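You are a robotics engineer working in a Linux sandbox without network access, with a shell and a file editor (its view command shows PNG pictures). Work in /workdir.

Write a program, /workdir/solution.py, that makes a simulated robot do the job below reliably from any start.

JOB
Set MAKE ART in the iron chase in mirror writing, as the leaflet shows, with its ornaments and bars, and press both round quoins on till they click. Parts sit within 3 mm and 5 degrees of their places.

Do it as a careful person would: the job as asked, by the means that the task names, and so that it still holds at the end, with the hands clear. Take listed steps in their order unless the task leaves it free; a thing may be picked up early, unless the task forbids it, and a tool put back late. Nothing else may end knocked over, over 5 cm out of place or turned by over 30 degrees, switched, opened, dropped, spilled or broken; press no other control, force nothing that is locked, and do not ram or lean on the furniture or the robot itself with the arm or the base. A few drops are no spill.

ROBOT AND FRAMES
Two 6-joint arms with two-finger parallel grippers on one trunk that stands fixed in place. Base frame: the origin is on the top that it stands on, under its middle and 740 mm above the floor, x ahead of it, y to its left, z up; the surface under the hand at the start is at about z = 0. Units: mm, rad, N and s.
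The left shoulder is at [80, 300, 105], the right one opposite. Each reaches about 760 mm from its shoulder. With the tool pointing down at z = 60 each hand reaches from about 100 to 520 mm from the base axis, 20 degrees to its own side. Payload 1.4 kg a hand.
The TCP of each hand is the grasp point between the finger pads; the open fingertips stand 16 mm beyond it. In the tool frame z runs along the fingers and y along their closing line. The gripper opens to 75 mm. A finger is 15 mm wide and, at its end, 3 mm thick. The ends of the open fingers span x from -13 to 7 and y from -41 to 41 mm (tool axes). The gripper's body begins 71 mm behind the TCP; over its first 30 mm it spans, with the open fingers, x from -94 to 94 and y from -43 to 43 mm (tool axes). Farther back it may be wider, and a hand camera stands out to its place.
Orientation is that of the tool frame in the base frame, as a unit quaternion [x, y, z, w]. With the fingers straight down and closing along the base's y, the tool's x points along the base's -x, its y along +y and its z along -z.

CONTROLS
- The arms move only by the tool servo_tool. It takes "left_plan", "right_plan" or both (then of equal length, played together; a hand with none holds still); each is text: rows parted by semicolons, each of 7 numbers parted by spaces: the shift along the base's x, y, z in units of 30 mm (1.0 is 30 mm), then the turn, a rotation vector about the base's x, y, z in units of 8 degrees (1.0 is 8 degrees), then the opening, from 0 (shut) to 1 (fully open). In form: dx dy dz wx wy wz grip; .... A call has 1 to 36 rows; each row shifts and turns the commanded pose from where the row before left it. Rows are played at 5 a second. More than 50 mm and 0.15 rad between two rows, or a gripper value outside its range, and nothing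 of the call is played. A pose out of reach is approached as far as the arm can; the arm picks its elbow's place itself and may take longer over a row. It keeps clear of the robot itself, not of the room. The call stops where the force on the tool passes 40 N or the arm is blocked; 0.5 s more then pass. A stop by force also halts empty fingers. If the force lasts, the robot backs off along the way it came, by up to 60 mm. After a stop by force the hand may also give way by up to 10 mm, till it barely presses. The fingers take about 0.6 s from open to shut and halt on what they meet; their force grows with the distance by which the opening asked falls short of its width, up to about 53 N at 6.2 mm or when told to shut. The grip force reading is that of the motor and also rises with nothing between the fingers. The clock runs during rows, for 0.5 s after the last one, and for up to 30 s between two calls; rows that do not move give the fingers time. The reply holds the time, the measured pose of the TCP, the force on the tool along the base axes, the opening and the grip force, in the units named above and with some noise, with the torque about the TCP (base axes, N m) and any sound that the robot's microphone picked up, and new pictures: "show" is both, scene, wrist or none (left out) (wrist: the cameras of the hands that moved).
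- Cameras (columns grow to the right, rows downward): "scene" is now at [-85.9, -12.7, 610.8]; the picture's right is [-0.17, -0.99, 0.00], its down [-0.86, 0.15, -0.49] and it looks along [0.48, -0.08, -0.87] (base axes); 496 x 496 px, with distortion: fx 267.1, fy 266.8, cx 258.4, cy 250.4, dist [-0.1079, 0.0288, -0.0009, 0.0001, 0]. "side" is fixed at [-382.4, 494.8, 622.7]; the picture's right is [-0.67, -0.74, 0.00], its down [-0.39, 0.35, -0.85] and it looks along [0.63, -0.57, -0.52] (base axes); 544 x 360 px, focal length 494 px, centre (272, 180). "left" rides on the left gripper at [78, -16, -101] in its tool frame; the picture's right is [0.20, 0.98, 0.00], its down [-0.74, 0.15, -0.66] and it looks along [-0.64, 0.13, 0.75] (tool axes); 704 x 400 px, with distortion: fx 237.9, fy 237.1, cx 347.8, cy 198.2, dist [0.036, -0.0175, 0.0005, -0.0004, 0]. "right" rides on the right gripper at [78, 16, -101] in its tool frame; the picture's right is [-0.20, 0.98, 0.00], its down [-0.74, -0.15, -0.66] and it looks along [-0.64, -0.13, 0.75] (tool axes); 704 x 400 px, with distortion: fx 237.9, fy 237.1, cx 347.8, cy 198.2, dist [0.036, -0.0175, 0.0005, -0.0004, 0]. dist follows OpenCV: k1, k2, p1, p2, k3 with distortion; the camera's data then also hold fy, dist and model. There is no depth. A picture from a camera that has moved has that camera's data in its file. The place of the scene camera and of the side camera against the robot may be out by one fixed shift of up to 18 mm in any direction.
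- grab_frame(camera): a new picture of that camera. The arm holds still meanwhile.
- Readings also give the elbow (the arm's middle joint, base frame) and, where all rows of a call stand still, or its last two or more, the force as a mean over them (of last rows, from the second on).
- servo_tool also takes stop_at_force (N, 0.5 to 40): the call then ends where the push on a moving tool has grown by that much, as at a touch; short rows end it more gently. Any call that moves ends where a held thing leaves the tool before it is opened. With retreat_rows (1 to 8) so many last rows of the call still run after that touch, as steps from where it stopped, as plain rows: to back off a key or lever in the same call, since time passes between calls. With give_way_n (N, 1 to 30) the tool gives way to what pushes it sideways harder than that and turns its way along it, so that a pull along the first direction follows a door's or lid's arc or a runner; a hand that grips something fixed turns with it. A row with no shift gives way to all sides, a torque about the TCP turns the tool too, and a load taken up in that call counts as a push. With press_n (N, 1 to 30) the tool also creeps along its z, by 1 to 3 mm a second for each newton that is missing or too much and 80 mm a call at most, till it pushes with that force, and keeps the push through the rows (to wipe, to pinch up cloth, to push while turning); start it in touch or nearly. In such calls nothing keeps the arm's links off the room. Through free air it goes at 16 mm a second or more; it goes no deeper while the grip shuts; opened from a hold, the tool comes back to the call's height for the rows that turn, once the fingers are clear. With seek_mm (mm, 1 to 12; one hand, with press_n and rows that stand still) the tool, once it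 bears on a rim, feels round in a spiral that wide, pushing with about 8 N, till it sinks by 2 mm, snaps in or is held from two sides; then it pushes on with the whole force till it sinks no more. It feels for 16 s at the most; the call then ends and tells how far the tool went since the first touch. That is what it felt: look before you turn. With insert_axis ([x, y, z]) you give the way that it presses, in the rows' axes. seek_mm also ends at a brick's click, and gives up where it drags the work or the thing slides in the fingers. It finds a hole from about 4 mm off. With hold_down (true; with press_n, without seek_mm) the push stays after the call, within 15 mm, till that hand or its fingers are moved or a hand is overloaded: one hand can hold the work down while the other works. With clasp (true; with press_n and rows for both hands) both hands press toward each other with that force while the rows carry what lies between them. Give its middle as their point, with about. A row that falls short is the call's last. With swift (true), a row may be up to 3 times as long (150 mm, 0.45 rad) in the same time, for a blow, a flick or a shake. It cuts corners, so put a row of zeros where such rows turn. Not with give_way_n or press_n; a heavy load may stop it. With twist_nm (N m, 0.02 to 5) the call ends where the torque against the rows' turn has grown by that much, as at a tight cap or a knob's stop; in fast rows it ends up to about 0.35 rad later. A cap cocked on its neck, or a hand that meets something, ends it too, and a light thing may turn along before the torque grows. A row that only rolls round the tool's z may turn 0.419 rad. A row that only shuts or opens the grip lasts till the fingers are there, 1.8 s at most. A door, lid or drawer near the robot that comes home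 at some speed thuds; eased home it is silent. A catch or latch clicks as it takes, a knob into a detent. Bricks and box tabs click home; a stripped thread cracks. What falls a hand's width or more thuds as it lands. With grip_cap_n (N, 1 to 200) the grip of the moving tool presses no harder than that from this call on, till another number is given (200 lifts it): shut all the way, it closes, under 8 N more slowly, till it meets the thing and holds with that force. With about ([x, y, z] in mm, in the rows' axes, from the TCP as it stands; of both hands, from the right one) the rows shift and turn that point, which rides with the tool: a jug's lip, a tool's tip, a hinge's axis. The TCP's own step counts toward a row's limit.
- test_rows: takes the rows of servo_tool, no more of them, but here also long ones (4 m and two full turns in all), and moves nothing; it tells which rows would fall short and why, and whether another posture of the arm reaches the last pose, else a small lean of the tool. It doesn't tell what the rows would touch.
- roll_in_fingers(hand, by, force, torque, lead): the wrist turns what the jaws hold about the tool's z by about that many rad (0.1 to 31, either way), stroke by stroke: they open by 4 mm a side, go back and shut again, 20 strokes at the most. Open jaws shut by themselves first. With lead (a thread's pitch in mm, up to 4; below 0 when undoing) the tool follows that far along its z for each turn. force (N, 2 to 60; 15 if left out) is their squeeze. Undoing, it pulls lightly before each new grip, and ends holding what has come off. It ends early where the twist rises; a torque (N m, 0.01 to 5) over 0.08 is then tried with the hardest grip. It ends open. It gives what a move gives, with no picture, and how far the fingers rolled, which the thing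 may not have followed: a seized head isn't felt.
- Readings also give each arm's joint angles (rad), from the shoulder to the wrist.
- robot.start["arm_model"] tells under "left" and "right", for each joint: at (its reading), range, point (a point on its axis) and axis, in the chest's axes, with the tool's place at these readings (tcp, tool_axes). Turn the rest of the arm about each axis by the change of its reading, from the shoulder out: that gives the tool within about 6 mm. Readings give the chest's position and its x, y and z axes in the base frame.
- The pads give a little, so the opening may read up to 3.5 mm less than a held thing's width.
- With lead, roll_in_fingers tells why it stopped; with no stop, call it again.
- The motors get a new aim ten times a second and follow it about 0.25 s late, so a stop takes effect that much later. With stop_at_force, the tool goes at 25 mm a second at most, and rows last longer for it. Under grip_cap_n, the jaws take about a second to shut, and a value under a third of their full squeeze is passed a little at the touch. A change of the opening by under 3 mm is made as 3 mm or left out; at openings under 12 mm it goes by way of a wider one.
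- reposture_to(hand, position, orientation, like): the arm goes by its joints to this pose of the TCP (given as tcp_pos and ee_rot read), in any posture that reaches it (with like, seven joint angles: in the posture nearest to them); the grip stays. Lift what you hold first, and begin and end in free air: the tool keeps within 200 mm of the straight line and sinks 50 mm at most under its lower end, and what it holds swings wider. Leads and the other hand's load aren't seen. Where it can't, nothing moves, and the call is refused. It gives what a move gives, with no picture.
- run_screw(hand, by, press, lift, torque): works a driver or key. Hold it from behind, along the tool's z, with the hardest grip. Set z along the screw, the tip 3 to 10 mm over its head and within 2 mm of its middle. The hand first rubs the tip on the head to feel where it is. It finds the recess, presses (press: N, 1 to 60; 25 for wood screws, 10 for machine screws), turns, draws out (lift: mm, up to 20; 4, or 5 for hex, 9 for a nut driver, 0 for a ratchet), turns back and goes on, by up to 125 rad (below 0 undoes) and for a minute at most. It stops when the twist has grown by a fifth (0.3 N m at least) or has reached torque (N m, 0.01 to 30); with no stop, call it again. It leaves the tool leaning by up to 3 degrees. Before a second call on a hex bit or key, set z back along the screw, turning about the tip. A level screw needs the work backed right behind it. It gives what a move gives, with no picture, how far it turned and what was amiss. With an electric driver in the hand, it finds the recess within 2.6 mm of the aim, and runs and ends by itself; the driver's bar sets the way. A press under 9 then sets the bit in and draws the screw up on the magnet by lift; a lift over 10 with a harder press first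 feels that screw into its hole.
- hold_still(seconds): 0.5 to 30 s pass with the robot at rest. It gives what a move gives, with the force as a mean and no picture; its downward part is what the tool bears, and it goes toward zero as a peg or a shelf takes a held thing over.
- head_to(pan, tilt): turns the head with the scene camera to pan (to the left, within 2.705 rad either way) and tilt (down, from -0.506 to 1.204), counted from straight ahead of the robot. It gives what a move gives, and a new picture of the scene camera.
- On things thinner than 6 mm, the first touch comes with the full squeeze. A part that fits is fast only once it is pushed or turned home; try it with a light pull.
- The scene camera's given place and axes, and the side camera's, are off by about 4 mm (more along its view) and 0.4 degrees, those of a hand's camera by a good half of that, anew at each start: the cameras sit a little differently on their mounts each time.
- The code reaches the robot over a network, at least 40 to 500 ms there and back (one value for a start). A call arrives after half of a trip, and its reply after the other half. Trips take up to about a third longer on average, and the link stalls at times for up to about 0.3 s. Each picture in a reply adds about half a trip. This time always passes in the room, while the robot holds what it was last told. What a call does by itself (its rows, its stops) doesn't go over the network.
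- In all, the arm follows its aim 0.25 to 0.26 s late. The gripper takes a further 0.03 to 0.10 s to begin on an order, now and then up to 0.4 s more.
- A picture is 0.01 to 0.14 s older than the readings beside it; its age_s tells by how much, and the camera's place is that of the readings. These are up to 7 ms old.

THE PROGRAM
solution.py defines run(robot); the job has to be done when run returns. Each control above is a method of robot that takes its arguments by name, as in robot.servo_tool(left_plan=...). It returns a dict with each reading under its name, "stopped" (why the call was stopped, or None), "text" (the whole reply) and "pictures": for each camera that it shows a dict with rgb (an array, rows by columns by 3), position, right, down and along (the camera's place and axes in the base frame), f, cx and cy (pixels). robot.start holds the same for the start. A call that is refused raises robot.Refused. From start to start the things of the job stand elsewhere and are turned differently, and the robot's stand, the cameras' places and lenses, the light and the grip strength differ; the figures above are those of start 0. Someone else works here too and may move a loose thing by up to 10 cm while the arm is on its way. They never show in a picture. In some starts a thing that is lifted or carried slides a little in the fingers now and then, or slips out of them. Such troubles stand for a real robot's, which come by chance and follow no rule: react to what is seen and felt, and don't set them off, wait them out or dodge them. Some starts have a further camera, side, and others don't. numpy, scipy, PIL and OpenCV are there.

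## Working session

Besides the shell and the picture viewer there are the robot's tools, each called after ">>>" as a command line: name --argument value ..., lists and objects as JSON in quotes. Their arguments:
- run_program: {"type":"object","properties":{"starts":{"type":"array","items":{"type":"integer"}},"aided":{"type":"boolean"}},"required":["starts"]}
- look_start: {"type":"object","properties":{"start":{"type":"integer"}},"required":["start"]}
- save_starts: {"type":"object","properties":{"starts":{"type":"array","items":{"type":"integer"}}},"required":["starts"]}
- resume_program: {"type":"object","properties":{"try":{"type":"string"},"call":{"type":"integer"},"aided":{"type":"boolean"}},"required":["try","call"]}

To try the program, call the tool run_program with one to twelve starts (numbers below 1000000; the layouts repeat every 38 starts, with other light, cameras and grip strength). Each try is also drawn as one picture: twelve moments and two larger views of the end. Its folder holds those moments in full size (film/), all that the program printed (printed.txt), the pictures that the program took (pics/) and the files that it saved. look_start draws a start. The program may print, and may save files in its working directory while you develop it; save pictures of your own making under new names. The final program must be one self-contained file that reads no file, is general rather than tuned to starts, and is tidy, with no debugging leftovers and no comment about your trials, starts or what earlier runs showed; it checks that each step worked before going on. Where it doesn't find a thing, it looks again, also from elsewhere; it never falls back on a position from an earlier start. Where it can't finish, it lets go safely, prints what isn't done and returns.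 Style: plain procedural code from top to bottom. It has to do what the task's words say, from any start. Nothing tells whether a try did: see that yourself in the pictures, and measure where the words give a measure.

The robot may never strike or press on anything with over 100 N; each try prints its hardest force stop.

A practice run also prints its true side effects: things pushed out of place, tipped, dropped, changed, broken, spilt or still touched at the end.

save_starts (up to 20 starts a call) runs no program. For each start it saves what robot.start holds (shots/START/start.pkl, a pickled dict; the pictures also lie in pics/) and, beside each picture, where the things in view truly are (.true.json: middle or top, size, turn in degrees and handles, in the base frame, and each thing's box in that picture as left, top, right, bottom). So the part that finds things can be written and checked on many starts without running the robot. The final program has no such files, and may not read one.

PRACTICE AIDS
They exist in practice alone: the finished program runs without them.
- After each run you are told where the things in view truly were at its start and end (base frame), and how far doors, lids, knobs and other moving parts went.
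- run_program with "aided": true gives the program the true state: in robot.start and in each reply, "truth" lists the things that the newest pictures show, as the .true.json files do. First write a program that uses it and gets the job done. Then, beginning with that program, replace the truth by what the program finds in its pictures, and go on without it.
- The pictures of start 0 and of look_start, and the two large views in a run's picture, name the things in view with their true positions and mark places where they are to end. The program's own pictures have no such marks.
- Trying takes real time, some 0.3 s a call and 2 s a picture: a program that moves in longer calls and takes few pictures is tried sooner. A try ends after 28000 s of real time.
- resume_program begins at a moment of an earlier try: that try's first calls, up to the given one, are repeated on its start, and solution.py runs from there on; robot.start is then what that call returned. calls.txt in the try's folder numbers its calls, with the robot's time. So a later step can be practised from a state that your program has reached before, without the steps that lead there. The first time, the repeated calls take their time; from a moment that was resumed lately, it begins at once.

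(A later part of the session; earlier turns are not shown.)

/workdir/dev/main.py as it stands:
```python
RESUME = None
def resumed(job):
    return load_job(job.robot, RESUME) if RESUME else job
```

```bash
cd /workdir; for s in 3025 3026 3027 3028 3029 3030 3031 3032 3033 3034 3035 3018; do grep -h JUDGE runs/054_start$s/trace.txt | cut -c1-330; done; F='send|travel|TEXT|settle|fit |reads|bore|look|STATE'; echo; grep -v -E "$F" runs/054_start3031/trace.txt | sed -n '/DROP side bar/,$p' | cut -c1-150 | grep -v "lie quoin" | head -120
```

```text
[1037 1819s] JUDGE worst 1.4 []
[1232 2415s] JUDGE worst 1.19 ['side bar [-0.46 -0.22] yaw -1 tilt 90 z [5.0, 19.0]']
[1047 1790s] JUDGE worst 0.54 []
[1191 2324s] JUDGE worst 0.94 ['long bar [0.5 0.2] yaw 0 tilt 90 z [5.0, 19.0]']
[977 1764s] JUDGE worst 1.32 ['side bar [-0.62 -0.61] yaw -1 tilt 90 z [5.0, 19.0]']
[1130 1931s] JUDGE worst 1.27 []
[1383 2093s] JUDGE worst 3.83 ['E [-0.5 -2.8] yaw 0 tilt 0 z [5.0, 28.0]', 'T [ 0.5 -3.8] yaw 2 tilt 0 z [5.0, 28.0]', 'tree [ 0.5 -3.8] yaw 2 tilt 0 z [5.0, 28.0]', 'long bar [-0.5 -2.8] yaw 2 tilt 0 z [5.0, 19.0]']
[1775 4104s] JUDGE no chase
[3570 6703s] JUDGE worst 451.05 ['T [-9.73 13.43] yaw -22 tilt 29 z [5.0, 50.0]', 'tree [451.05  -1.37] yaw -2 tilt 0 z [0.0, 23.0]', 'long bar [-1.25 56.89] yaw 0 tilt 0 z [5.0, 19.0]', 'side bar [-160.26 -111.35] yaw 11 tilt 0 z [0.0, 14.0]', 'quoin [ 60.35 104.34] yaw 0 tilt 0 z [0.0, 19.0]', 'quoin [-35.65 175.34] yaw 0 tilt
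[1136 2158s] JUDGE worst 1.11 []
[1081 2164s] JUDGE worst 388.43 ['tree [228.5  50.2] yaw 91 tilt 180 z [0.0, 23.0]', 'long bar [-0.5 56.2] yaw 0 tilt 0 z [5.0, 19.0]', 'side bar [379.5 -82.8] yaw 41 tilt 0 z [0.0, 14.0]', 'quoin [ 188.5 -127.2] yaw 0 tilt 0 z [0.0, 19.0]', 'quoin [ 92.5 -56.2] yaw 0 tilt 0 z [0.0, 19.0]']
[1024 2193s] JUDGE worst 1.08 []

[816 1291s] DROP side bar 11 [  7.56 -42.33   0.  ]
[817 1293s] SETBACK the side bar was let go
[828 1308s] TRUE [([261.0, -97.0, 31.0], 152.0, 15, [11.0, 50.0])]
[828 1308s] FALLEN side bar [256.57 -90.92  30.49] 1984 0.48096007 2.0
[828 1308s] ROUGH [257.9  -91.62  38.49] 152.24
[847 1337s] SETBACK the side bar was laid aside and has to be read anew
[865 1367s] check K 4 [0.16 0.13 0.05]
[865 1367s] check M 4 [0.06 0.19 0.15]
[865 1367s] check E 4 [0.14 0.11 0.44]
[865 1367s] check T 4 [0.1  0.19 0.11]
[865 1367s] check long bar 4 [0.25 0.04 0.06]
[865 1367s] check A 4 [0.11 0.17 0.12]
[865 1367s] check diamond 3 [0.45 0.08 0.17]
[865 1367s] check A 4 [0.61 0.04 0.03]
[865 1367s] check tree 4 [0.6  0.16 0.02]
[865 1367s] check R 4 [0.38 0.05 0.19]
[866 1367s] PLAN side bar right 0.71 14 34 1.35 None
[891 1403s] held off side bar [0.95 0.74 2.62]
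[892 1405s] released [0 0 0] [-0.    0.01  1.    2.85]
[896 1412s] gaps side bar [7.02 8.54] -0.21
[909 1437s] gaps side bar [ 7.03 -0.28] -0.01
[923 1464s] gaps side bar [-0.21  0.81] -0.78
[924 1464s] CANNOT work at right [ 163.85 -171.82   23.1 ] [ 1.16 -0.39  0.98 -0.59 -0.    1.6 ]
[925 1464s] PLAN quoin right 0.0 26 46 0.11 None
[944 1495s] DROP quoin 12 [-22.01  38.53   0.  ]
[945 1497s] SETBACK the quoin was let go
[952 1515s] TRUE [([342.0, -71.0, 38.0], 17.0, 0, [28.0, 47.0])]
[952 1515s] FALLEN quoin [344.26 -66.38  40.03] 431 0.40156317 4.85
[952 1515s] ROUGH [345.22 -67.53  46.03] 129.86
[960 1531s] SETBACK the quoin slipped out of the fingers
[967 1550s] TRUE [([344.0, -70.0, 38.0], 18.0, 0, [28.0, 47.0])]
[967 1550s] FALLEN quoin [345.87 -65.49  39.43] 351 0.3856771 4.89
[967 1550s] ROUGH [344.39 -65.2   45.43] -11.04
[984 1583s] SETBACK the quoin was laid aside and has to be read anew
[1002 1616s] check K 4 [0.07 1.   0.1 ]
[1002 1616s] check M 4 [0.16 0.22 0.33]
[1002 1616s] check E 4 [0.58 1.71 0.17]
[1002 1616s] check T 4 [0.16 3.29 1.51]
[1002 1616s] check long bar 4 [0.29 2.32 1.64]
[1002 1616s] check A 4 [0.24 0.28 0.23]
[1002 1616s] check diamond 3 [0.17 0.22 0.48]
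[1002 1616s] check A 4 [0.25 0.78 0.48]
[1002 1616s] check tree 4 [0.45 4.23 1.18]
[1002 1616s] check R 4 [0.19 1.42 0.71]
[1002 1616s] check side bar 4 [2.22 0.05 0.87]
[1004 1619s] gaps tree [-0.43  4.44] 1.76
[1006 1625s] gaps T [0.   3.35] 1.55
[1006 1625s] PLAN quoin right 0.0 26 46 0.12 None
[1028 1672s] gauge -0.89 [ 0.34 -0.89 -0.82] [-0.57  0.11 -0.89]
[1030 1676s] peck [0. 0.] [0. 0.]
[1039 1687s] held off quoin [ 0.03 -0.17 11.45]
[1041 1690s] held off quoin [ 0.16 -0.18 11.27]
[1041 1690s] quoin 8 [ 0.16 -0.18 11.27]
[1042 1692s] peck [0. 0.] [ 0.08 -0.09]
[1047 1698s] held off quoin [-0.36 -0.   10.96]
[1049 1700s] held off quoin [-0.38  0.11 10.6 ]
[1049 1700s] quoin 8 [-0.38  0.11 10.6 ]
[1050 1702s] peck [-0.9  0. ] [-0.11 -0.03]
[1058 1711s] held off quoin [-0.31  0.02 10.77]
[1060 1714s] held off quoin [-0.4   0.08 10.35]
[1060 1714s] quoin 8 [-0.4   0.08 10.35]
[1061 1716s] peck [0.9 0. ] [0.14 0.  ]
[1073 1730s] held off quoin [-0.1   0.17 10.73]
[1075 1733s] held off quoin [-0.14  0.19 10.38]
[1075 1733s] quoin 8 [-0.14  0.19 10.38]
[1076 1735s] peck [0.  1.3] [-0.38  0.1 ]
[1092 1754s] held off quoin [-0.06  0.79 10.6 ]
[1094 1756s] held off quoin [ 0.02  0.87 10.37]
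[1094 1756s] quoin 8 [ 0.02  0.87 10.37]
[1095 1758s] peck [ 0.  -1.3] [-0.37 -0.12]
[1108 1774s] held off quoin [ 0.37 -1.4  10.4 ]
[1110 1776s] held off quoin [ 0.36 -1.33 10.26]
[1110 1776s] quoin 8 [ 0.36 -1.33 10.26]
[1111 1778s] peck [0. 0.] [-0.2  -0.13]
[1120 1789s] held off quoin [-0.45  0.32 10.35]
[1122 1792s] held off quoin [-0.39  0.39 10.11]
[1122 1792s] quoin 8 [-0.39  0.39 10.11]
[1123 1794s] peck [-1.6  0. ] [-0.39  0.06]
[1132 1804s] held off quoin [-0.69 -0.56  8.07]
[1134 1807s] held off quoin [-0.51 -0.43  0.48]
[1134 1807s] quoin 8 [-0.51 -0.43  0.48]
[1136 1811s] held off quoin [-0.37 -0.35  0.55]
[1136 1811s] quoin 26 [-0.37 -0.35  0.55]
[1142 1826s] PLAN quoin right 0.0 26 46 0.0 None
[1188 1869s] gauge 0.51 [0.04 0.27 0.69] [-0.07 -0.32  0.51]
[1192 1873s] peck [0. 0.] [0. 0.]
[1214 1898s] held off quoin [-1.04  0.85 13.91]
[1215 1899s] held off quoin [-1.04  0.73 14.26]
[1215 1899s] quoin 8 [-1.04  0.73 14.26]
[1217 1900s] peck [0. 0.] [-0.52  0.36]
[1231 1914s] held off quoin [-0.21  0.87 14.52]
[1232 1915s] held off quoin [-0.23  0.9  14.51]
[1232 1915s] quoin 8 [-0.23  0.9  14.51]
[1234 1917s] peck [ 0.  -0.9] [-0.64  0.81]
[1255 1935s] held off quoin [-0.04 -0.9  12.16]
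[1256 1936s] held off quoin [-0.07 -1.02 12.37]
[1256 1936s] quoin 8 [-0.07 -1.02 12.37]
[1258 1938s] peck [0.  0.9] [-0.67  0.75]
[1267 1947s] held off quoin [ 0.25  0.59 14.12]
[1268 1948s] held off quoin [ 0.24  0.58 14.17]
[1268 1948s] quoin 8 [ 0.24  0.58 14.17]
[1269 1950s] peck [1.3 0. ] [-0.55  0.59]
[1281 1961s] held off quoin [ 1.3  -0.75 14.31]
[1282 1962s] held off quoin [ 1.27 -0.77 14.49]
[1282 1962s] quoin 8 [ 1.27 -0.77 14.49]
[1284 1963s] peck [-1.3  0. ] [-0.56  0.21]
[1295 1975s] held off quoin [-1.35  0.98 14.37]
[1296 1976s] held off quoin [-1.38  1.01 14.38]
[1296 1976s] quoin 8 [-1.38  1.01 14.38]
[1298 1978s] peck [0. 0.] [-0.6   0.71]
[1325 2004s] held off quoin [ 0.66 -0.32 14.48]
[1326 2005s] held off quoin [ 0.64 -0.46 14.73]
[1326 2005s] quoin 8 [ 0.64 -0.46 14.73]
[1328 2007s] peck [ 0.  -1.6] [-0.28  0.48]
[1348 2022s] held off quoin [ 0.03 -1.41  7.96]
[1351 2025s] held off quoin [ 0.2  -0.53  2.35]
[1351 2025s] quoin 8 [ 0.2  -0.53  2.35]
[1354 2029s] held off quoin [ 0.12 -0.42  2.39]
[1354 2029s] quoin 26 [ 0.12 -0.42  2.39]
[1368 2060s] check K 4 [0.01 1.08 0.24]
```

```bash
cd /workdir && F='send|travel|TEXT|settle|fit |reads|bore|look|STATE|check|lie '; grep -v -E "$F" runs/054_start3032/trace.txt | sed -n '/DROP tree/,$p' | cut -c1-170 | head -40; echo; grep -v -E "$F" runs/054_start3033/trace.txt | sed -n '/DROP T/,$p' | cut -c1-170 | head -40; echo; grep -v -E "$F" runs/054_start3035/trace.txt | sed -n '/DROP tree/,$p' | cut -c1-170 | head -50; grep -n -B8 -A8 -i "stopped\|force stop" runs/054_start3018/trace.txt | cut -c1-220 | head -50
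```

```text
[759 1526s] DROP tree 9 [-17.59 -75.3   -0.  ]
[760 1528s] SETBACK the tree was let go
[767 1549s] TRUE [([288.0, 86.0, 25.0], -60.0, 0, [13.0, 36.0])]
[767 1549s] FALLEN tree [302.62  85.45  18.08] 436 0.20441842 2.31
[767 1549s] ROUGH [293.62  81.5   31.5 ] -60.0
[785 1587s] SETBACK the tree was laid aside and has to be read anew
[802 1624s] PLAN tree left 0.0 42 62 0.0 None
[828 1667s] released [0 0 0] [ 0.   -0.    1.   -2.12]
[832 1675s] gaps tree [17.2  11.41] -0.27
[844 1703s] gaps tree [-1.26 11.38] 0.16
[857 1733s] gaps tree [-1.17 -0.46] -0.0
[857 1733s] PLAN long bar left 2.27 14 23 5.83 None
[860 1744s] OVERHANG long bar -30 0.56
[860 1744s] OVERHANG long bar -30 0.6
[867 1760s] UNSETTLED 8.31 1.78
[867 1760s] SETBACK the fingers met something beside the long bar
[871 1770s] SETBACK found no way to take the long bar
[878 1799s] TRUE [([387.0, 45.0, 12.0], 89.0, 0, [5.0, 19.0]), ([458.0, 113.0, 7.0], 89.0, 180, [0.0, 14.0])]
[878 1799s] FALLEN long bar [464.88 108.95  13.22] 1670 0.4725694 2.03
[890 1827s] TRUE [([387.0, 45.0, 12.0], 89.0, 0, [5.0, 19.0]), ([458.0, 113.0, 7.0], 89.0, 180, [0.0, 14.0])]
[890 1827s] FALLEN long bar [465.79 109.71  11.75] 1011 0.30399817 2.34
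[902 1856s] TRUE [([387.0, 45.0, 12.0], 89.0, 0, [5.0, 19.0]), ([458.0, 113.0, 7.0], 89.0, 180, [0.0, 14.0])]
[902 1856s] FALLEN long bar [464.7  110.74  13.48] 1731 0.47505885 2.06
[914 1884s] TRUE [([387.0, 45.0, 12.0], 89.0, 0, [5.0, 19.0]), ([458.0, 113.0, 7.0], 89.0, 180, [0.0, 14.0])]
[914 1884s] FALLEN long bar [465.45 109.78  11.97] 1000 0.29779166 2.48
[931 1926s] SETBACK found no way to take the long bar
[938 1953s] TRUE [([387.0, 45.0, 12.0], 89.0, 0, [5.0, 19.0]), ([458.0, 113.0, 7.0], 89.0, 180, [0.0, 14.0])]
[938 1953s] FALLEN long bar [464.5  108.18  13.52] 1737 0.4721365 2.02
[950 1981s] TRUE [([387.0, 45.0, 12.0], 89.0, 0, [5.0, 19.0]), ([458.0, 113.0, 7.0], 89.0, 180, [0.0, 14.0])]
[950 1981s] FALLEN long bar [466.14 108.1   10.94] 958 0.31000304 2.01
[962 2010s] TRUE [([387.0, 45.0, 12.0], 89.0, 0, [5.0, 19.0]), ([458.0, 113.0, 7.0], 89.0, 180, [0.0, 14.0])]
[962 2010s] FALLEN long bar [464.5  109.37  13.82] 1762 0.47158623 2.05
[974 2038s] TRUE [([387.0, 45.0, 12.0], 89.0, 0, [5.0, 19.0]), ([458.0, 113.0, 7.0], 89.0, 180, [0.0, 14.0])]
[974 2038s] FALLEN long bar [466.17 110.47  11.33] 987 0.31316537 2.01
[991 2080s] SETBACK found no way to take the long bar
[998 2108s] TRUE [([387.0, 45.0, 12.0], 89.0, 0, [5.0, 19.0]), ([458.0, 113.0, 7.0], 89.0, 180, [0.0, 14.0])]
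[998 2108s] FALLEN long bar [464.61 107.89  13.47] 1713 0.47416592 2.04
[1010 2136s] TRUE [([387.0, 45.0, 12.0], 89.0, 0, [5.0, 19.0]), ([458.0, 113.0, 7.0], 89.0, 180, [0.0, 14.0])]
[1010 2136s] FALLEN long bar [465.72 107.91  11.93] 998 0.30071658 2.05
[1022 2165s] TRUE [([387.0, 45.0, 12.0], 89.0, 0, [5.0, 19.0]), ([458.0, 113.0, 7.0], 89.0, 180, [0.0, 14.0])]

[705 1200s] DROP T 8 [-1.27 18.39  0.  ]
[706 1202s] SETBACK the T was let go
[713 1217s] TRUE [([370.0, -162.0, 28.0], 66.0, 29, [5.0, 50.0])]
[713 1217s] FALLEN T [ 373.17 -163.03   23.16] 2022 0.45637965 2.07
[725 1244s] TRUE [([370.0, -162.0, 28.0], 66.0, 29, [5.0, 50.0])]
[725 1244s] FALLEN T [ 375.03 -158.73   23.45] 2620 0.44904834 2.02
[737 1272s] TRUE [([370.0, -162.0, 28.0], 66.0, 29, [5.0, 50.0])]
[737 1272s] FALLEN T [ 372.67 -162.43   23.1 ] 2083 0.4616933 2.05
[749 1299s] TRUE [([370.0, -162.0, 28.0], 66.0, 29, [5.0, 50.0])]
[749 1299s] FALLEN T [ 375.25 -158.92   23.27] 2654 0.44898582 2.03
[764 1334s] OVERHANG long bar 10 0.74
[791 1398s] OVERHANG long bar -6 0.95
[884 1552s] OVERHANG long bar -4 0.98
[894 1566s] wood 0.6312188
[901 1589s] wood 0.7025757
[901 1589s] wood 0.91030544
[930 1633s] SETBACK no T is to be seen
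[937 1650s] TRUE [([370.0, -162.0, 28.0], 66.0, 29, [5.0, 50.0])]
[937 1650s] FALLEN T [ 373.35 -157.29   24.08] 2725 0.446244 2.01
[949 1678s] TRUE [([370.0, -162.0, 28.0], 66.0, 29, [5.0, 50.0])]
[949 1678s] FALLEN T [ 372.78 -162.14   22.7 ] 2085 0.46332985 2.01
[961 1706s] TRUE [([370.0, -162.0, 28.0], 66.0, 29, [5.0, 50.0])]
[961 1706s] FALLEN T [ 374.96 -159.23   23.62] 2658 0.44539434 2.0
[973 1734s] TRUE [([370.0, -162.0, 28.0], 66.0, 29, [5.0, 50.0])]
[973 1734s] FALLEN T [ 373.17 -162.68   22.88] 2082 0.45978612 2.01
[1004 1804s] OVERHANG long bar -5 0.97
[1058 1889s] wood 0.04377577
[1065 1907s] OVERHANG long bar -10 0.78
[1065 1907s] OVERHANG long bar -10 0.78
[1103 1967s] OVERHANG long bar -5 0.97
[1113 1980s] SETBACK found no way to take the T
[1120 2001s] TRUE [([370.0, -162.0, 28.0], 66.0, 29, [5.0, 50.0])]
[1120 2001s] FALLEN T [ 373.03 -162.34   22.52] 2044 0.46069998 2.0
[1132 2029s] TRUE [([370.0, -162.0, 28.0], 66.0, 29, [5.0, 50.0])]
[1132 2029s] FALLEN T [ 375.26 -158.95   23.54] 2645 0.4472807 2.0
[1144 2057s] TRUE [([370.0, -162.0, 28.0], 66.0, 29, [5.0, 50.0])]
[1144 2057s] FALLEN T [ 373.12 -162.39   22.72] 2056 0.4598586 2.04
[1156 2084s] TRUE [([370.0, -162.0, 28.0], 66.0, 29, [5.0, 50.0])]
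[1156 2084s] FALLEN T [ 375.21 -158.45   23.69] 2701 0.44738573 2.02
[1164 2102s] wood 0.8422241

[649 1210s] DROP tree 9 [ 84.97 -17.88  -0.  ]
[650 1212s] SETBACK the tree was let go
[663 1233s] TRUE [([338.0, -297.0, 10.0], 92.0, 90, [0.0, 20.0])]
[667 1240s] PLAN tree right 0.87 42 62 0.87 None
[672 1251s] SETBACK lost sight of the tree
[687 1274s] wood 1.0
[687 1274s] PLAN tree right 2.47 42 62 10.33 [ 279.63 -309.37]
[703 1309s] SETBACK the tree was turned over and has to be read anew
[708 1318s] wood 1.0
[708 1318s] PLAN tree right 1.44 42 62 7.21 [ 310.   -320.47]
[711 1328s] wood 0.9857585
[729 1361s] SETBACK the tree was turned over and has to be read anew
[733 1370s] wood 1.0
[733 1370s] PLAN tree right 2.47 42 62 10.25 [ 309.63 -310.63]
[747 1406s] SETBACK the tree was turned over and has to be read anew
[750 1413s] wood 1.0
[750 1413s] PLAN tree right 1.44 42 62 7.18 [ 310.   -320.47]
[753 1423s] wood 0.9991048
[759 1434s] UNSETTLED 5.44 1.69
[759 1434s] SETBACK the fingers met something beside the tree
[763 1443s] PLAN tree right 2.53 20 34 11.73 [ 310.   -320.47]
[766 1451s] wood 1.0
[780 1481s] SETBACK the tree was turned over and has to be read anew
[783 1488s] wood 0.75
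[783 1488s] PLAN tree right 2.54 20 40 10.54 [ 279.63 -309.37]
[799 1524s] SETBACK the tree was turned over and has to be read anew
[804 1533s] wood 1.0
[804 1533s] PLAN tree right 2.29 42 62 9.74 [ 280.   -320.27]
[807 1542s] wood 0.95161945
[813 1553s] UNSETTLED 5.17 0.41
[813 1553s] SETBACK the fingers met something beside the tree
[817 1561s] PLAN tree right 2.53 20 40 10.47 [ 280.   -320.47]
[820 1570s] wood 1.0
[826 1582s] UNSETTLED 5.2 -0.62
[826 1582s] SETBACK the fingers met something beside the tree
[832 1594s] PLAN tree right 1.27 20 40 8.77 [ 370. -340.]
[835 1602s] wood 1.0
[850 1635s] PLAN tree right 1.44 42 62 7.21 [ 340.   -320.47]
[853 1644s] wood 0.9574585
[866 1672s] SETBACK the tree was turned over and has to be read anew
[870 1681s] wood 1.0
[870 1681s] PLAN tree right 2.47 42 62 10.38 [ 369.27 -340.  ]
[885 1717s] SETBACK the tree was turned over and has to be read anew
[888 1723s] wood 1.0
[888 1723s] wood 0.93254936
[888 1723s] PLAN tree right 1.44 42 62 7.24 [ 340.   -320.47]
[891 1732s] wood 0.9618666
[903 1758s] SETBACK the tree was turned over and has to be read anew
[906 1765s] wood 1.0
[906 1765s] PLAN tree right 2.47 42 62 10.39 [ 369.27 -340.  ]
1275-[552 1138s]  settle 1 4.61 -1.83 True
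1276-[553 1139s]   send left [322.5   -9.71  27.57] lag [ -1.  14.   7. -26.  12.  -6.] F [-3.55, 4.95, 0.96] open 29.2 56.4
1277-[553 1139s]  settle 2 4.39 -1.92 True
1278-[554 1141s]   send left [327.15 -14.12  28.25] lag [ -1. -22.  11. -12.   9.  -5.] F [2.9, -3.51, -0.38] open 29.2 56.2
1279-[554 1141s]  settle 3 2.48 -1.2 True
1280-[555 1143s]   send left [324.84  -7.36  28.49] lag [  8. -21.  17.   5.  -0. -10.] F [3.42, -6.25, -0.04] open 29.2 55.8
1281-[556 1145s]   send left [324.85  -6.84  27.1 ] lag [ 8. 18. 13. 12. 11. -7.] F [-1.96, 0.68, 1.91] open 29.2 56.1
1282-[556 1145s] released [0 1 0] [ 0.   -0.01  1.   -1.32]
1283:[557 1146s] TEXT servo_tool ['stopped in row 2 (left hand): the force on the tool passed its limit at 40 N (the readings are from after the stop); the commanded pose is now the measured one']
1284-[557 1146s]   send left [324.89  -7.78  27.26] lag [0. 0. 0. 0. 0. 0.] F [-1.88, 0.6, 4.35] open 34.0 0.0
1285-[558 1149s]   send left [324.51  -6.87  52.88] lag [ -1.  14. -18.  11.  -1.   1.] F [-3.5, 4.44, -1.27] open 34.0 0.0
1286-[558 1149s] STATE 8 T
1287-[559 1151s]   send left [324.66  -7.23  54.28] lag [-1.  9. -9.  3. -1.  1.] F [-2.02, 2.71, -0.57] open 74.9 0.0
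1288-[560 1152s]   send left [324.66  -7.23  54.28] lag [-1.  9. -9.  3. -1.  1.] F [-1.73, 1.79, -0.4] open 74.9 0.1
1289-[560 1152s]  look #110 left
1290-[560 1152s]  fit chase share 0.93 173 d [-0.58  0.08  0.69 -2.52  0.45 -1.06] sd [0.13 0.15 0.14 2.01 2.54 1.7 ] at [348.12   0.94   0.69] 6.87
1291-[560 1152s]  fit T share 0.99 140 d [ 0.21 -0.41  0.07 -0.25  0.2   2.11] sd [0.1  0.24 0.23 2.9  2.87 6.62] at [324.9   -9.52   5.78] 7.0
```

```bash
cd /workdir; ls; wc -l src/*; cat build.sh; ls runs | tail -20
```

```text
__pycache__
allt.pkl
build.sh
dev
fing.pkl
leaflets.pkl
parts.pkl
parts2.pkl
pics
rect.py
runs
shots
solution.py
src
start0
stats.py
t.sh
v
views.pkl
views2.pkl
    79 src/10_head.py
   124 src/20_geom.py
   238 src/30_edges.py
   145 src/40_room.py
   319 src/50_move.py
   247 src/60_look.py
   333 src/70_find.py
   245 src/80_plan.py
   231 src/85_work.py
   114 src/87_quoin.py
   114 src/88_fallen.py
   186 src/90_run.py
  2375 total
#!/bin/bash
# usage: build.sh dev/main.py  (dev build)  |  build.sh final
cd /workdir
if [ "$1" = final ]; then cat src/*.py | grep -v '#D$' > solution.py; else cat src/*.py dev/hooks.py "$@" > solution.py; fi
python3 -m py_compile solution.py
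052_start3017
052_start3018
052_start3019
052_start3020
052_start3021
052_start3023
052_start3024
053_start3014
054_start3018
054_start3025
054_start3026
054_start3027
054_start3028
054_start3029
054_start3030
054_start3031
054_start3032
054_start3033
054_start3034
054_start3035
```

```bash
cd /workdir; cat src/10_head.py src/20_geom.py src/30_edges.py
```

```text
"""Sets the printing form MAKE ART in the iron chase and locks it with the two quoins.

Units are mm, rad and N. Poses are 4 x 4 matrices. The frame of the chase and of each part has its
origin in the middle of its underside, x along the lines of type and y up the letters.
"""
import re
from itertools import combinations, product, takewhile
from types import SimpleNamespace as Record

import cv2
import numpy as np
from scipy.ndimage import gaussian_filter1d, label, maximum_filter1d
from scipy.spatial.transform import Rotation

# ---------------------------------------------------------------- the form, as the leaflet shows it

OUTER, INNER, WALL_TOP, FLOOR = (102.5, 83.8), (88.5, 69.8), 13., 5.
PINS, PIN_TOP = ((-75.5, 14.2), (20.5, -56.8)), 15.
BLOCK_TOP, GLYPH_TOP, QUOIN_FOOT, BORE = 21., 23.2, 11.1, 4.
SIZE = {'M': (40, 42, BLOCK_TOP), 'A': (34, 42, BLOCK_TOP), 'K': (33, 42, BLOCK_TOP), 'E': (28, 42, BLOCK_TOP),
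        'R': (32, 42, BLOCK_TOP), 'T': (30, 42, BLOCK_TOP), 'diamond': (20, 42, BLOCK_TOP),
        'tree': (20, 42, BLOCK_TOP), 'long bar': (136, 14, 14), 'side bar': (110, 14, 14), 'quoin': (26, 26, 19)}
HALF_TURN_ALIKE = ('diamond', 'long bar', 'side bar')
LENGTHWISE = {'long bar': 0, 'side bar': 1}   # the chase's axis along which a bar lies
GLYPHS = {
    'M': [[(-18, 18.6), (-18, -18.4), (-11.1, -18.4), (-10.7, 6.7), (-3.4, -12.8), (3.4, -12.8), (10.7, 6.7),
           (11.1, -18.4), (18, -18.4), (18, 18.6), (7.3, 18.6), (0, -2.5), (-7.3, 18.6)]],
    'A': [[(-3.8, 18.5), (-14.9, -18.3), (-7.3, -18.3), (-5.1, -11), (5.1, -11), (7.3, -18.3), (14.9, -18.3),
           (3.8, 18.5)], [(0, 5.4), (3, -4.4), (-3, -4.4)]],
    'K': [[(14.3, 18.4), (7.3, 18.4), (7.2, .8), (-5.4, 18.4), (-13.6, 18.4), (-3.5, 3.7), (-14.2, -18.3),
           (-6, -18.3), (1.8, -2.9), (7.3, -4.2), (7.3, -18.3), (14.3, -18.3)]],
    'E': [[(11.9, 18.3), (-11.9, 18.3), (-11.9, 11.5), (4.9, 11.5), (4.9, 3.2), (-8.2, 3.2), (-8.2, -3.2),
           (4.9, -3.2), (4.9, -11.5), (-11.9, -11.5), (-11.9, -18.3), (11.9, -18.3)]],
    'R': [[(13.8, 18.5), (-1.7, 18.5), (-7.9, 16.9), (-12, 12.8), (-13.7, 7.6), (-12.1, 1.9), (-6.3, -3.3),
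           (-14, -18.5), (-5.8, -18.5), (1.7, -3.7), (6.7, -3.8), (6.7, -18.5), (13.8, -18.5)],
          [(-6.2, 10), (-2.2, 12), (6.7, 11.9), (6.7, 2.8), (-3.3, 2.9), (-6.3, 5.8)]],
    'T': [[(-12.9, 18.4), (-12.9, 11.2), (-3.6, 11.2), (-3.6, -18.5), (3.6, -18.5), (3.6, 11.2), (12.9, 11.2),
           (12.9, 18.4)]],
    'diamond': [[(0, 15), (-8, 0), (0, -15), (8, 0)]],
    'tree': [[(0, 18.8), (-5.6, 2), (-2.6, 1.4), (-7.8, -11.4), (-2, -11.7), (-1.9, -19), (1.9, -19), (2, -11.7),
              (7.8, -11.4), (2.6, 1.4), (5.6, 2)]]}
# Kind, x, y and turn of each place in the chase, in the leaflet's order.
PLACES = (('M', 68.5, 48.8, 0), ('A', 31.5, 48.8, 0), ('K', -2, 48.8, 0), ('E', -32.5, 48.8, 0),
          ('long bar', 20.5, 20.8, 0),
          ('diamond', 78.5, -7.2, 0), ('A', 51.5, -7.2, 0), ('R', 18.5, -7.2, 0), ('T', -12.5, -7.2, 0),
          ('tree', -37.5, -7.2, 0),
          ('long bar', 20.5, -35.2, 0), ('side bar', -54.5, 14.8, np.pi / 2),
          ('quoin', *PINS[0], 0), ('quoin', *PINS[1], 0))

# ---------------------------------------------------------------- the robot

HANDS = ('left', 'right')
BASE = {'left': np.array([60., 300., 105.]), 'right': np.array([60., -300., 105.])}
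JOINT_AT = np.array([[0, 0, 0], [20, 0, 0], [20, 0, 264], [265, 0, 324], [265, 0, 250], [265, 0, 250]], float)
JOINT_AXIS = np.array([[0, 0, 1], [0, 1, 0], [0, 1, 0], [0, 1, 0], [1, 0, 0], [0, 0, 1]], float)
JOINT_LOW = np.array([-2.55, -1.50, -1.17, -3.05, -1.48, -2.05])
JOINT_HIGH = np.array([2.55, 2.0, 1.45, -0.04, 1.48, 2.05])
# How far a joint's command has to lead it, backward and forward, and how much more for each mm of reach.
FRICTION = np.array([[-.0045, -.002, -.009, -.008, -.006, -.0065], [.0045, .006, .008, .005, .006, .0065]])
PER_REACH = np.array([[0, -3.6e-5, 0, 0, 0, 0], [0, 1.1e-5, 1.4e-5, 0, 0, 0]])
BACKLASH = np.array([.003, .0015, 0, 0, 0, 0])         # how far a link trails its motor
STIFFNESS = np.array([80, 80, 80, 10, 10, 10]) * 1e3   # N mm for each rad that a joint is held off its command
SHOULDER, WRIST = [1], [3, 4, 5]
TIP, WRIST_AT = np.array([0., 0., 18.]), np.array([-44, 0, -166.3])   # in the tool's frame
DOWN = np.diag([-1., 1., -1.])
# Outline of a finger as its camera sees it: tool x, distance from its gripping face, tool z.
FINGER = np.array([[-47.2, 2.1, -33], [-10.7, -.1, 8], [-1.8, .2, 16], [5.2, 1.4, 16], [6.3, 2.5, 16],
                   [6.5, 7.5, -12.5], [6.7, 21.4, -46]])
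MOUNT = {'left': ((-.599, -.4884, 1.3038), (78, -16, -101)), 'right': ((-.5152, -.6325, 1.6896), (78, 16, -101))}


class GiveUp(Exception):
    """The job can't be carried on."""


class Setback(Exception):
    """A step didn't work; it can be tried anew after a fresh look."""


# ---------------------------------------------------------------- geometry

def rot(vector):
    return cv2.Rodrigues(np.asarray(vector, float))[0]


def turn_of(R):
    return Rotation.from_matrix(R).as_rotvec()


def frame(R=np.eye(3), p=(0, 0, 0)):
    T = np.eye(4)
    T[:3, :3], T[:3, 3] = R, p
    return T


def shift(x, y, z):
    return frame(p=(x, y, z))


def flat(x, y, yaw, z=0.):
    return frame(rot([0, 0, yaw]), (x, y, z))


def inv(T):
    return frame(T[:3, :3].T, -T[:3, :3].T @ T[:3, 3])


def apply(T, points):
    return np.asarray(points, float) @ T[:3, :3].T + T[:3, 3]


def nudged(T, twist):
    return T @ frame(rot(twist[3:]), twist[:3])


def twist_between(A, B):
    D = inv(A) @ B
    return np.r_[D[:3, 3], turn_of(D[:3, :3])]


def yaw_of(T):
    return np.arctan2(T[1, 0] - T[0, 1], T[0, 0] + T[1, 1])


def levelled(T, z=0.):
    return flat(T[0, 3], T[1, 3], yaw_of(T), z)


def wrap(angle, period=2 * np.pi):
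    return (angle + period / 2) % period - period / 2


def tool(p, yaw, lean=0., side=0.):
    """A tool pose with the fingers down; lean swings them away from the camera, side along their closing line."""
    return frame(rot([0, 0, yaw]) @ rot([0, -lean, 0]) @ rot([side, 0, 0]) @ DOWN, p)


def chain(hand, q):
    """The tool pose at joint angles q, with a point on each joint's axis and that axis."""
    G, points, axes = frame(p=BASE[hand]), [], []
    for at, axis, angle in zip(JOINT_AT, JOINT_AXIS, q):
        points.append(apply(G, at))
        axes.append(G[:3, :3] @ axis)
        R = rot(axis * angle)
        G = G @ frame(R, at - R @ at)
    return G @ frame(DOWN, (221, 0, 83.7)), np.array(points), np.array(axes)


def fk(hand, q):
    return chain(hand, q)[0]


def ik(hand, T):
    """Joint angles for one tool pose or a stack of them."""
    wrist = T[..., :3, :3] @ WRIST_AT + T[..., :3, 3] - BASE[hand]
    yaw = np.arctan2(wrist[..., 1], wrist[..., 0])
    R, c, s = T[..., :3, :3] @ DOWN, np.cos(yaw)[..., None], np.sin(yaw)[..., None]
    ahead, across = c * R[..., 0, :] + s * R[..., 1, :], c * R[..., 1, :] - s * R[..., 0, :]
    side = -np.arcsin(np.clip(across[..., 2], -1, 1))
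    pitch = np.arctan2(ahead[..., 2], R[..., 2, 2])
    roll = np.arctan2(across[..., 0], across[..., 1])
    r = np.hypot(wrist[..., 0], wrist[..., 1]) - 20 + 74 * np.sin(pitch)
    z = wrist[..., 2] + 74 * np.cos(pitch)
    upper, fore = 264., np.hypot(245, 60)
    bend = np.arccos(np.clip((r * r + z * z - upper ** 2 - fore ** 2) / (2 * upper * fore), -1, 1))
    shoulder = np.arctan2(r, z) - np.arctan2(fore * np.sin(bend), upper + fore * np.cos(bend))
    elbow = bend - np.arctan2(245, 60)
    return np.stack([yaw, shoulder, elbow, pitch - shoulder - elbow, side, roll], -1)


def joint_room(q):
    return np.minimum(q - JOINT_LOW, JOINT_HIGH - q).min(-1)


def box(pose, low, high):
    return inv(pose), np.array(low, float), np.array(high, float)


def part_box(kind, pose):
    x, y, z = SIZE[kind]
    return box(pose, (-x / 2, -y / 2, 0), (x / 2, y / 2, z))


def chase_boxes(pose):
    (ox, oy), (ix, iy) = OUTER, INNER
    return [box(pose, (-ox, iy, 0), (ox, oy, WALL_TOP)), box(pose, (-ox, -oy, 0), (ox, -iy, WALL_TOP)),
            box(pose, (ix, -oy, 0), (ox, oy, WALL_TOP)), box(pose, (-ox, -oy, 0), (-ix, oy, WALL_TOP)),
            box(pose, (-ox, -oy, 0), (ox, oy, FLOOR))]


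def hidden(eye, points, boxes):
    """Which points have one of the boxes between them and the eye."""
    out = np.zeros(len(points), bool)
    for into, low, high in boxes:
        start = apply(into, eye)
        way = apply(into, points) - start
        way[np.abs(way) < 1e-9] = 1e-9
        a, b = (low + .15 - start) / way, (high - .15 - start) / way
        enter, leave = np.minimum(a, b).max(1), np.maximum(a, b).min(1)
        out |= (enter < leave) & (enter < .999) & (leave > 0)
    return out


# ---------------------------------------------------------------- fitting a thing's edges to a picture

def view_of(picture):
    U, _, Vt = np.linalg.svd(np.array([picture['right'], picture['down'], picture['along']]).T)
    K = np.array([[picture['f'], 0, picture['cx']], [0, picture.get('fy', picture['f']), picture['cy']], [0, 0, 1]])
    rgb = picture['rgb'].astype(np.float32)
    return Record(pose=frame(U @ Vt, picture['position']), K=K, rgb=rgb, free=np.ones(rgb.shape[:2], np.uint8),
                  dist=np.array(picture.get('dist', np.zeros(5)), float))


def pixels(view, points):
    """Pixel places of points given in the camera's frame."""
    depth = np.maximum(points[..., 2], 1e-3)
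    x, y = points[..., 0] / depth, points[..., 1] / depth
    k1, k2, p1, p2, k3 = view.dist
    r = np.minimum(x * x + y * y, 3.6)
    u, v = x * k + 2 * p1 * x * y + p2 * (r + 2 * x * x), y * k + 2 * p2 * x * y + p1 * (r + 2 * y * y)
    return np.clip(np.stack([view.K[0, 0] * u + view.K[0, 2], view.K[1, 1] * v + view.K[1, 2]], -1), -9999, 9999)


def sample(image, uv, how=cv2.INTER_LINEAR):
    uv = uv.astype(np.float32)
    return cv2.remap(image, uv[..., 0], uv[..., 1], how, borderValue=0)


def line(a, b, step, trim=1.5):
    """Rows of point and direction along an edge."""
    a, b = np.array(a, float), np.array(b, float)
    length = np.linalg.norm(b - a)
    count = max(1, int(round((length - 2 * trim) / step)))
    places = trim + (length - 2 * trim) * (np.arange(count) + .5) / count
    return np.c_[a + places[:, None] * (b - a) / length, np.tile((b - a) / length, (count, 1))]


def corners(x, y, z):
    return [(x, y, z), (-x, y, z), (-x, -y, z), (x, -y, z)]


def outline(points, step):
    return np.vstack([line(a, b, step) for a, b in zip(points, points[1:] + points[:1])
                      if np.linalg.norm(np.subtract(a, b)) > 3.5])


def circle(x, y, z, radius, count):
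    a = np.arange(count) * 2 * np.pi / count
    return np.c_[x + radius * np.cos(a), y + radius * np.sin(a), 0 * a + z, -np.sin(a), np.cos(a), 0 * a]


def glyph_mask(kind):
    """The glyph on a grid of 0.2 mm that spans 60 mm."""
    return cv2.fillPoly(np.zeros((301, 301), np.uint8),
                        [np.rint((np.array(p) + 30) * 5).astype(np.int32) for p in GLYPHS[kind]], 1)


SOFT_GLYPHS = {kind: cv2.GaussianBlur(glyph_mask(kind).astype(np.float32), (0, 0), 5) for kind in GLYPHS}


def edges_of(kind, eye, plain=False):
    """The edges of a thing that an eye sees, both in the thing's frame. plain leaves a block's glyph out."""
    if kind == 'chase':
        edges = np.vstack([outline(corners(*OUTER, WALL_TOP), 3), outline(corners(*OUTER, 0), 12),
                           outline(corners(*INNER, WALL_TOP), 3)])
        return edges[~hidden(eye, edges[:, :3], chase_boxes(np.eye(4)))]
    x, y, z = np.array(SIZE[kind]) * (.5, .5, 1)
    if kind == 'quoin':
        toward, spread = np.arctan2(eye[1], eye[0]), np.arccos(min(1., x / np.hypot(*eye[:2])))
        top, foot = circle(0, 0, z, x - .3, 48), circle(0, 0, 0, QUOIN_FOOT, 32)
        flanks = [line((x * np.cos(a), x * np.sin(a), 8), (x * np.cos(a), x * np.sin(a), z), 1.5)
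                  for a in (toward - spread, toward + spread)]
        top = top if eye[2] > z else top[top[:, :2] @ eye[:2] > x * x]
        if eye[2] < 0:
            return np.vstack([top, foot, circle(0, 0, 0, BORE, 12)] + flanks)
        return np.vstack([top, foot[foot[:, :2] @ eye[:2] > QUOIN_FOOT * (x + .35 * eye[2])]] + flanks)
    step, x, y, z = (2, x, y, z) if kind in GLYPHS else (2.5, x - .25, y - .25, z - .25)
    top, foot = corners(x, y, z), corners(x, y, 0)
    edges = np.vstack([outline(top, step), outline(foot, step)] + [line(a, b, step) for a, b in zip(top, foot)])
    edges = edges[~hidden(eye, edges[:, :3], [box(np.eye(4), (-x, -y, 0), (x, y, z))])]
    if plain or kind not in GLYPHS:
        return edges
    glyph = np.vstack([outline([(*p, GLYPH_TOP) for p in shape], step) for shape in GLYPHS[kind]])
    glyph[(eye[0] - glyph[:, 0]) * glyph[:, 4] > (eye[1] - glyph[:, 1]) * glyph[:, 3], 2] = z
    outward = np.r_[np.full(len(edges), -1.2), np.full(len(glyph), 1.2)][:, None]
    edges, mask = np.vstack([edges, glyph]), glyph_mask(kind)
    beside = edges[:, :2] + outward * np.c_[edges[:, 4], -edges[:, 3]]
    covered = np.zeros(len(edges), bool)
    for height in np.linspace(z, GLYPH_TOP, 3):
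        on_ray = beside + (eye[:2] - beside) * np.maximum(height - edges[:, 2:3], 0) / (eye[2] - edges[:, 2:3])
        cell = np.clip(np.rint((on_ray + 30) * 5).astype(int), 0, 300)
        covered |= (mask[cell[:, 1], cell[:, 0]] > 0) & (edges[:, 2] > z - .1)
    return edges[~covered]


def finger_edges(opening):
    edges = []
    for side in (-1, 1):
        p = FINGER * (1, side, 1) + (0, side * opening / 2, 0)
        edges += [line(p[0], p[1], 1, 2), line(p[1], p[2], 1, .8), line(p[3], p[4], 1, .8),
                  line(p[4], p[5], 1.5, 2), line(p[5], p[6], 1.5, 2)]
    return np.vstack(edges)


def mask_gripper(view, mount, opening):
    """Marks the gripper's own pixels as not free."""
    hulls = [np.array([(x, y, z) for x, z in ((11, -58), (-60, -58), (11, -150), (-60, -150)) for y in (-45, 45)])]
    for side in (-1, 1):
        tip = np.vstack([FINGER[1:6], [(6.5, 0, -12.5), (-29, 0, -12.5), (-29, 5, -12.5)]])
        root = np.array([(6.5, 0, -12.5), (6.5, 7.5, -12.5), (-29, 0, -12.5), (8, 26, -52), (8, 26, -75),
                         (8, 0, -75), (-70, 0, -58), (-60, 26, -75)])
        hulls += [p * (1, side, 1) + (0, side * opening / 2, 0) for p in (tip, root)]
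    for hull in hulls:
        uv = np.rint(pixels(view, apply(inv(mount), hull))).astype(np.int32)
        cv2.fillConvexPoly(view.free, cv2.convexHull(uv), 0)
    view.free = cv2.erode(view.free, np.ones((5, 5), np.uint8))


def probe_edges(view, pose, edges, reach):
    """For each edge point: how a twist of the pose moves it across its edge, and the contrast along that way."""
    points = edges[:, :3]
    uv = pixels(view, apply(pose, points))
    tangent = pixels(view, apply(pose, points + edges[:, 3:])) - uv
    tangent /= np.linalg.norm(tangent, axis=1, keepdims=True) + 1e-9
    normal = tangent[:, ::-1] * (1, -1)
    steps = np.diag([1e-2] * 3 + [1e-4] * 3)
    slopes = np.stack([((pixels(view, apply(nudged(pose, s), points)) - uv) * normal).sum(1) / s.sum()
                       for s in steps], 1)
    across = np.arange(-reach - 3, reach + 3.01, .5)
    grid = uv[:, None] + across[None, :, None] * normal[:, None]
    colours = np.mean([sample(view.rgb, grid + s * tangent[:, None], cv2.INTER_CUBIC)
                       for s in (-1.5, -.5, .5, 1.5)], 0)
    inside = ((grid > 4) & (grid < np.array(view.free.shape[::-1]) - 5)).all(2)
    free = (sample(view.free, grid, cv2.INTER_NEAREST) > 0) & inside & (apply(pose, points)[:, 2:] > 20)
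    change = 2 * np.linalg.norm(gaussian_filter1d(colours, 1.6, axis=1, order=1), axis=2)
    contrast = free * change / (np.linalg.norm(gaussian_filter1d(colours, 3, axis=1), axis=2) + 40)
    return slopes, across[6:-6], contrast[:, 6:-6], free[:, 6:-6]


def fit_edges(view, guess, doubt, visible):
    """Fits a pose in the camera's frame. doubt is the covariance of the guess; visible(pose) gives the edges."""
    scales = np.linalg.cholesky(doubt + 1e-12 * np.eye(6))
    u, random = np.zeros(6), np.random.default_rng(0)
    failed = Record(pose=guess, twist=np.zeros(6), doubt=doubt, share=0., count=0, expected=0)
    for spread in (1, .4, .15):
        pose = nudged(guess, scales @ u)
        edges = visible(pose)
        if len(edges) < 8:
            return failed
        slopes, _, _, free = probe_edges(view, pose, edges, 4)
        if free.any(1).sum() < 8:
            return failed
        reach = 3 * spread * np.percentile(np.linalg.norm(slopes @ scales, axis=1)[free.any(1)], 80)
        if reach < 2:
            break
        reach = int(np.clip(reach, 4, 70))
        slopes, across, contrast, free = probe_edges(view, pose, edges, reach)
        used = free.any(1)
        A, contrast, free = slopes[used] @ scales, contrast[used], free[used]
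        peaks = np.clip((contrast * (contrast >= maximum_filter1d(contrast, 5, axis=1)) - .008) / .04, 0, 1)
        mean, cov = np.zeros(6), np.eye(6) * spread ** 2
        for _ in range(9):
            tries = np.vstack([mean, random.multivariate_normal(mean, cov, 2000)])
            blur = max(2., .4 * np.sqrt(np.median(((A @ cov) * A).sum(1))))
            reward = np.where(free, np.minimum(gaussian_filter1d(peaks, blur, axis=1) * blur * 2.507, 1), .3)
            cell = np.clip(np.rint((tries @ A.T + reach) * 2).astype(int), 0, len(across) - 1)
            score = reward[np.arange(len(A)), cell].sum(1) - .5 * ((tries + u) ** 2).sum(1)
            best = tries[np.argsort(-score)[:50]]
            mean, cov = best[:16].mean(0), 1.3 * np.cov(best.T) + 1e-8 * np.eye(6)
        u = u + mean
    for reach, noise in ((4, 1.5), (3, 1.), (2, .6), (2, .4)):
        pose = nudged(guess, scales @ u)
        edges = visible(pose)
        if len(edges) < 8:
            return failed
        slopes, across, contrast, free = probe_edges(view, pose, edges, reach)
        A, middle = slopes @ scales, contrast[:, 1:-1]
        is_peak = (middle > contrast[:, :-2]) & (middle >= contrast[:, 2:]) & free[:, :-2] & free[:, 2:]
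        merit = is_peak * np.minimum(middle, .08) * np.exp(-(across[1:-1] / reach) ** 2)
        k, i = merit.argmax(1) + 1, np.arange(len(A))
        before, peak, after = contrast[i, k - 1], contrast[i, k], contrast[i, k + 1]
        found = across[k] + np.clip(.25 * (before - after) / np.minimum(before - 2 * peak + after, -1e-9), -1, 1)
        trust, step = np.clip((peak - .008) / .04, 0, 1) * (merit.max(1) > 0), np.zeros(6)
        for _ in range(5):
            weight = trust / (1 + ((found - A @ step) / noise) ** 2) ** 2
            information = (A.T * weight) @ A + np.eye(6)
            step = np.linalg.solve(information, (A.T * weight) @ found - u)
        u = u + step
    count = int(((np.abs(found - A @ step) < 1) & (trust > .1)).sum())
    expected = free[:, len(across) // 2].sum()
    return Record(pose=nudged(guess, scales @ u), twist=scales @ u, count=count, expected=expected,
                  doubt=scales @ np.linalg.inv(information) @ scales.T, share=count / max(1, expected))


def overhang(view, kind, pose, covers):
    """How far along its length a bar lies from that pose, going by where the colour of its top ends."""
    half, top, eye = SIZE[kind][0] / 2, SIZE[kind][2], apply(inv(pose), view.pose[:3, 3])
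    along, shifts = np.arange(-half - 35, half + 36), np.arange(-30, 31)
    points = np.c_[along, 0 * along, 0 * along + top]
    uv = pixels(view, apply(inv(view.pose) @ pose, points))[None]
    shown = (sample(view.free, uv, cv2.INTER_NEAREST)[0] > 0) & ~hidden(eye, points, covers)
    logs, middle = np.log(sample(view.rgb, uv)[0] + 10), shown & (np.abs(along) < .7 * half)
    if middle.sum() < 10:
        return 0
    own = np.median(logs[middle & (logs.sum(1) >= np.percentile(logs[middle].sum(1), 70))], 0)
    alike = np.linalg.norm(np.diff(logs - own), axis=1) < .2
    shown &= logs.max(1) > own.max() - .6
    enter = along - shifts[:, None]
    leave = enter + (along - eye[0]) * top / (eye[2] - top)
    past = (np.minimum(enter, leave) > half) | (np.maximum(enter, leave) < -half)
    wrong = (shown & np.where(alike, past, np.abs(enter) < half)).sum(1) + .1 * np.abs(shifts)
    return shifts[wrong.argmin()] if wrong[shifts == 0] - wrong.min() > 2.5 else 0


def fit_thing(view, kind, guess, doubt, covers=(), held=False, plain=False):
    """Fits a thing's pose in the base frame; covers are boxes in the frame of the guess that may hide it."""
    to_camera = inv(view.pose) @ guess

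    def visible(pose):
        edges = edges_of(kind, inv(pose)[:3, 3], plain)
        if kind == 'chase':
            return edges[~hidden(inv(pose)[:3, 3], edges[:, :3], covers)]
        return edges[~hidden(inv(to_camera)[:3, 3], apply(inv(to_camera) @ pose, edges[:, :3]), covers)]

    fit = fit_edges(view, to_camera, doubt, visible)
    if kind in LENGTHWISE and not held:
        moved = [(into @ inv(to_camera) @ fit.pose, low, high) for into, low, high in covers]
        along = overhang(view, kind, view.pose @ fit.pose, moved)
        if along: trace('say', None, 'OVERHANG', kind, along, fit.share)  #D
        if along:
            other = fit_edges(view, to_camera @ shift(fit.twist[0] + along, 0, 0), doubt, visible)
            fit = other if other.share > fit.share else fit
    fit.pose = view.pose @ fit.pose
    return fit


def spread_of(*sigmas):
    return np.diag(np.square(sigmas))
```

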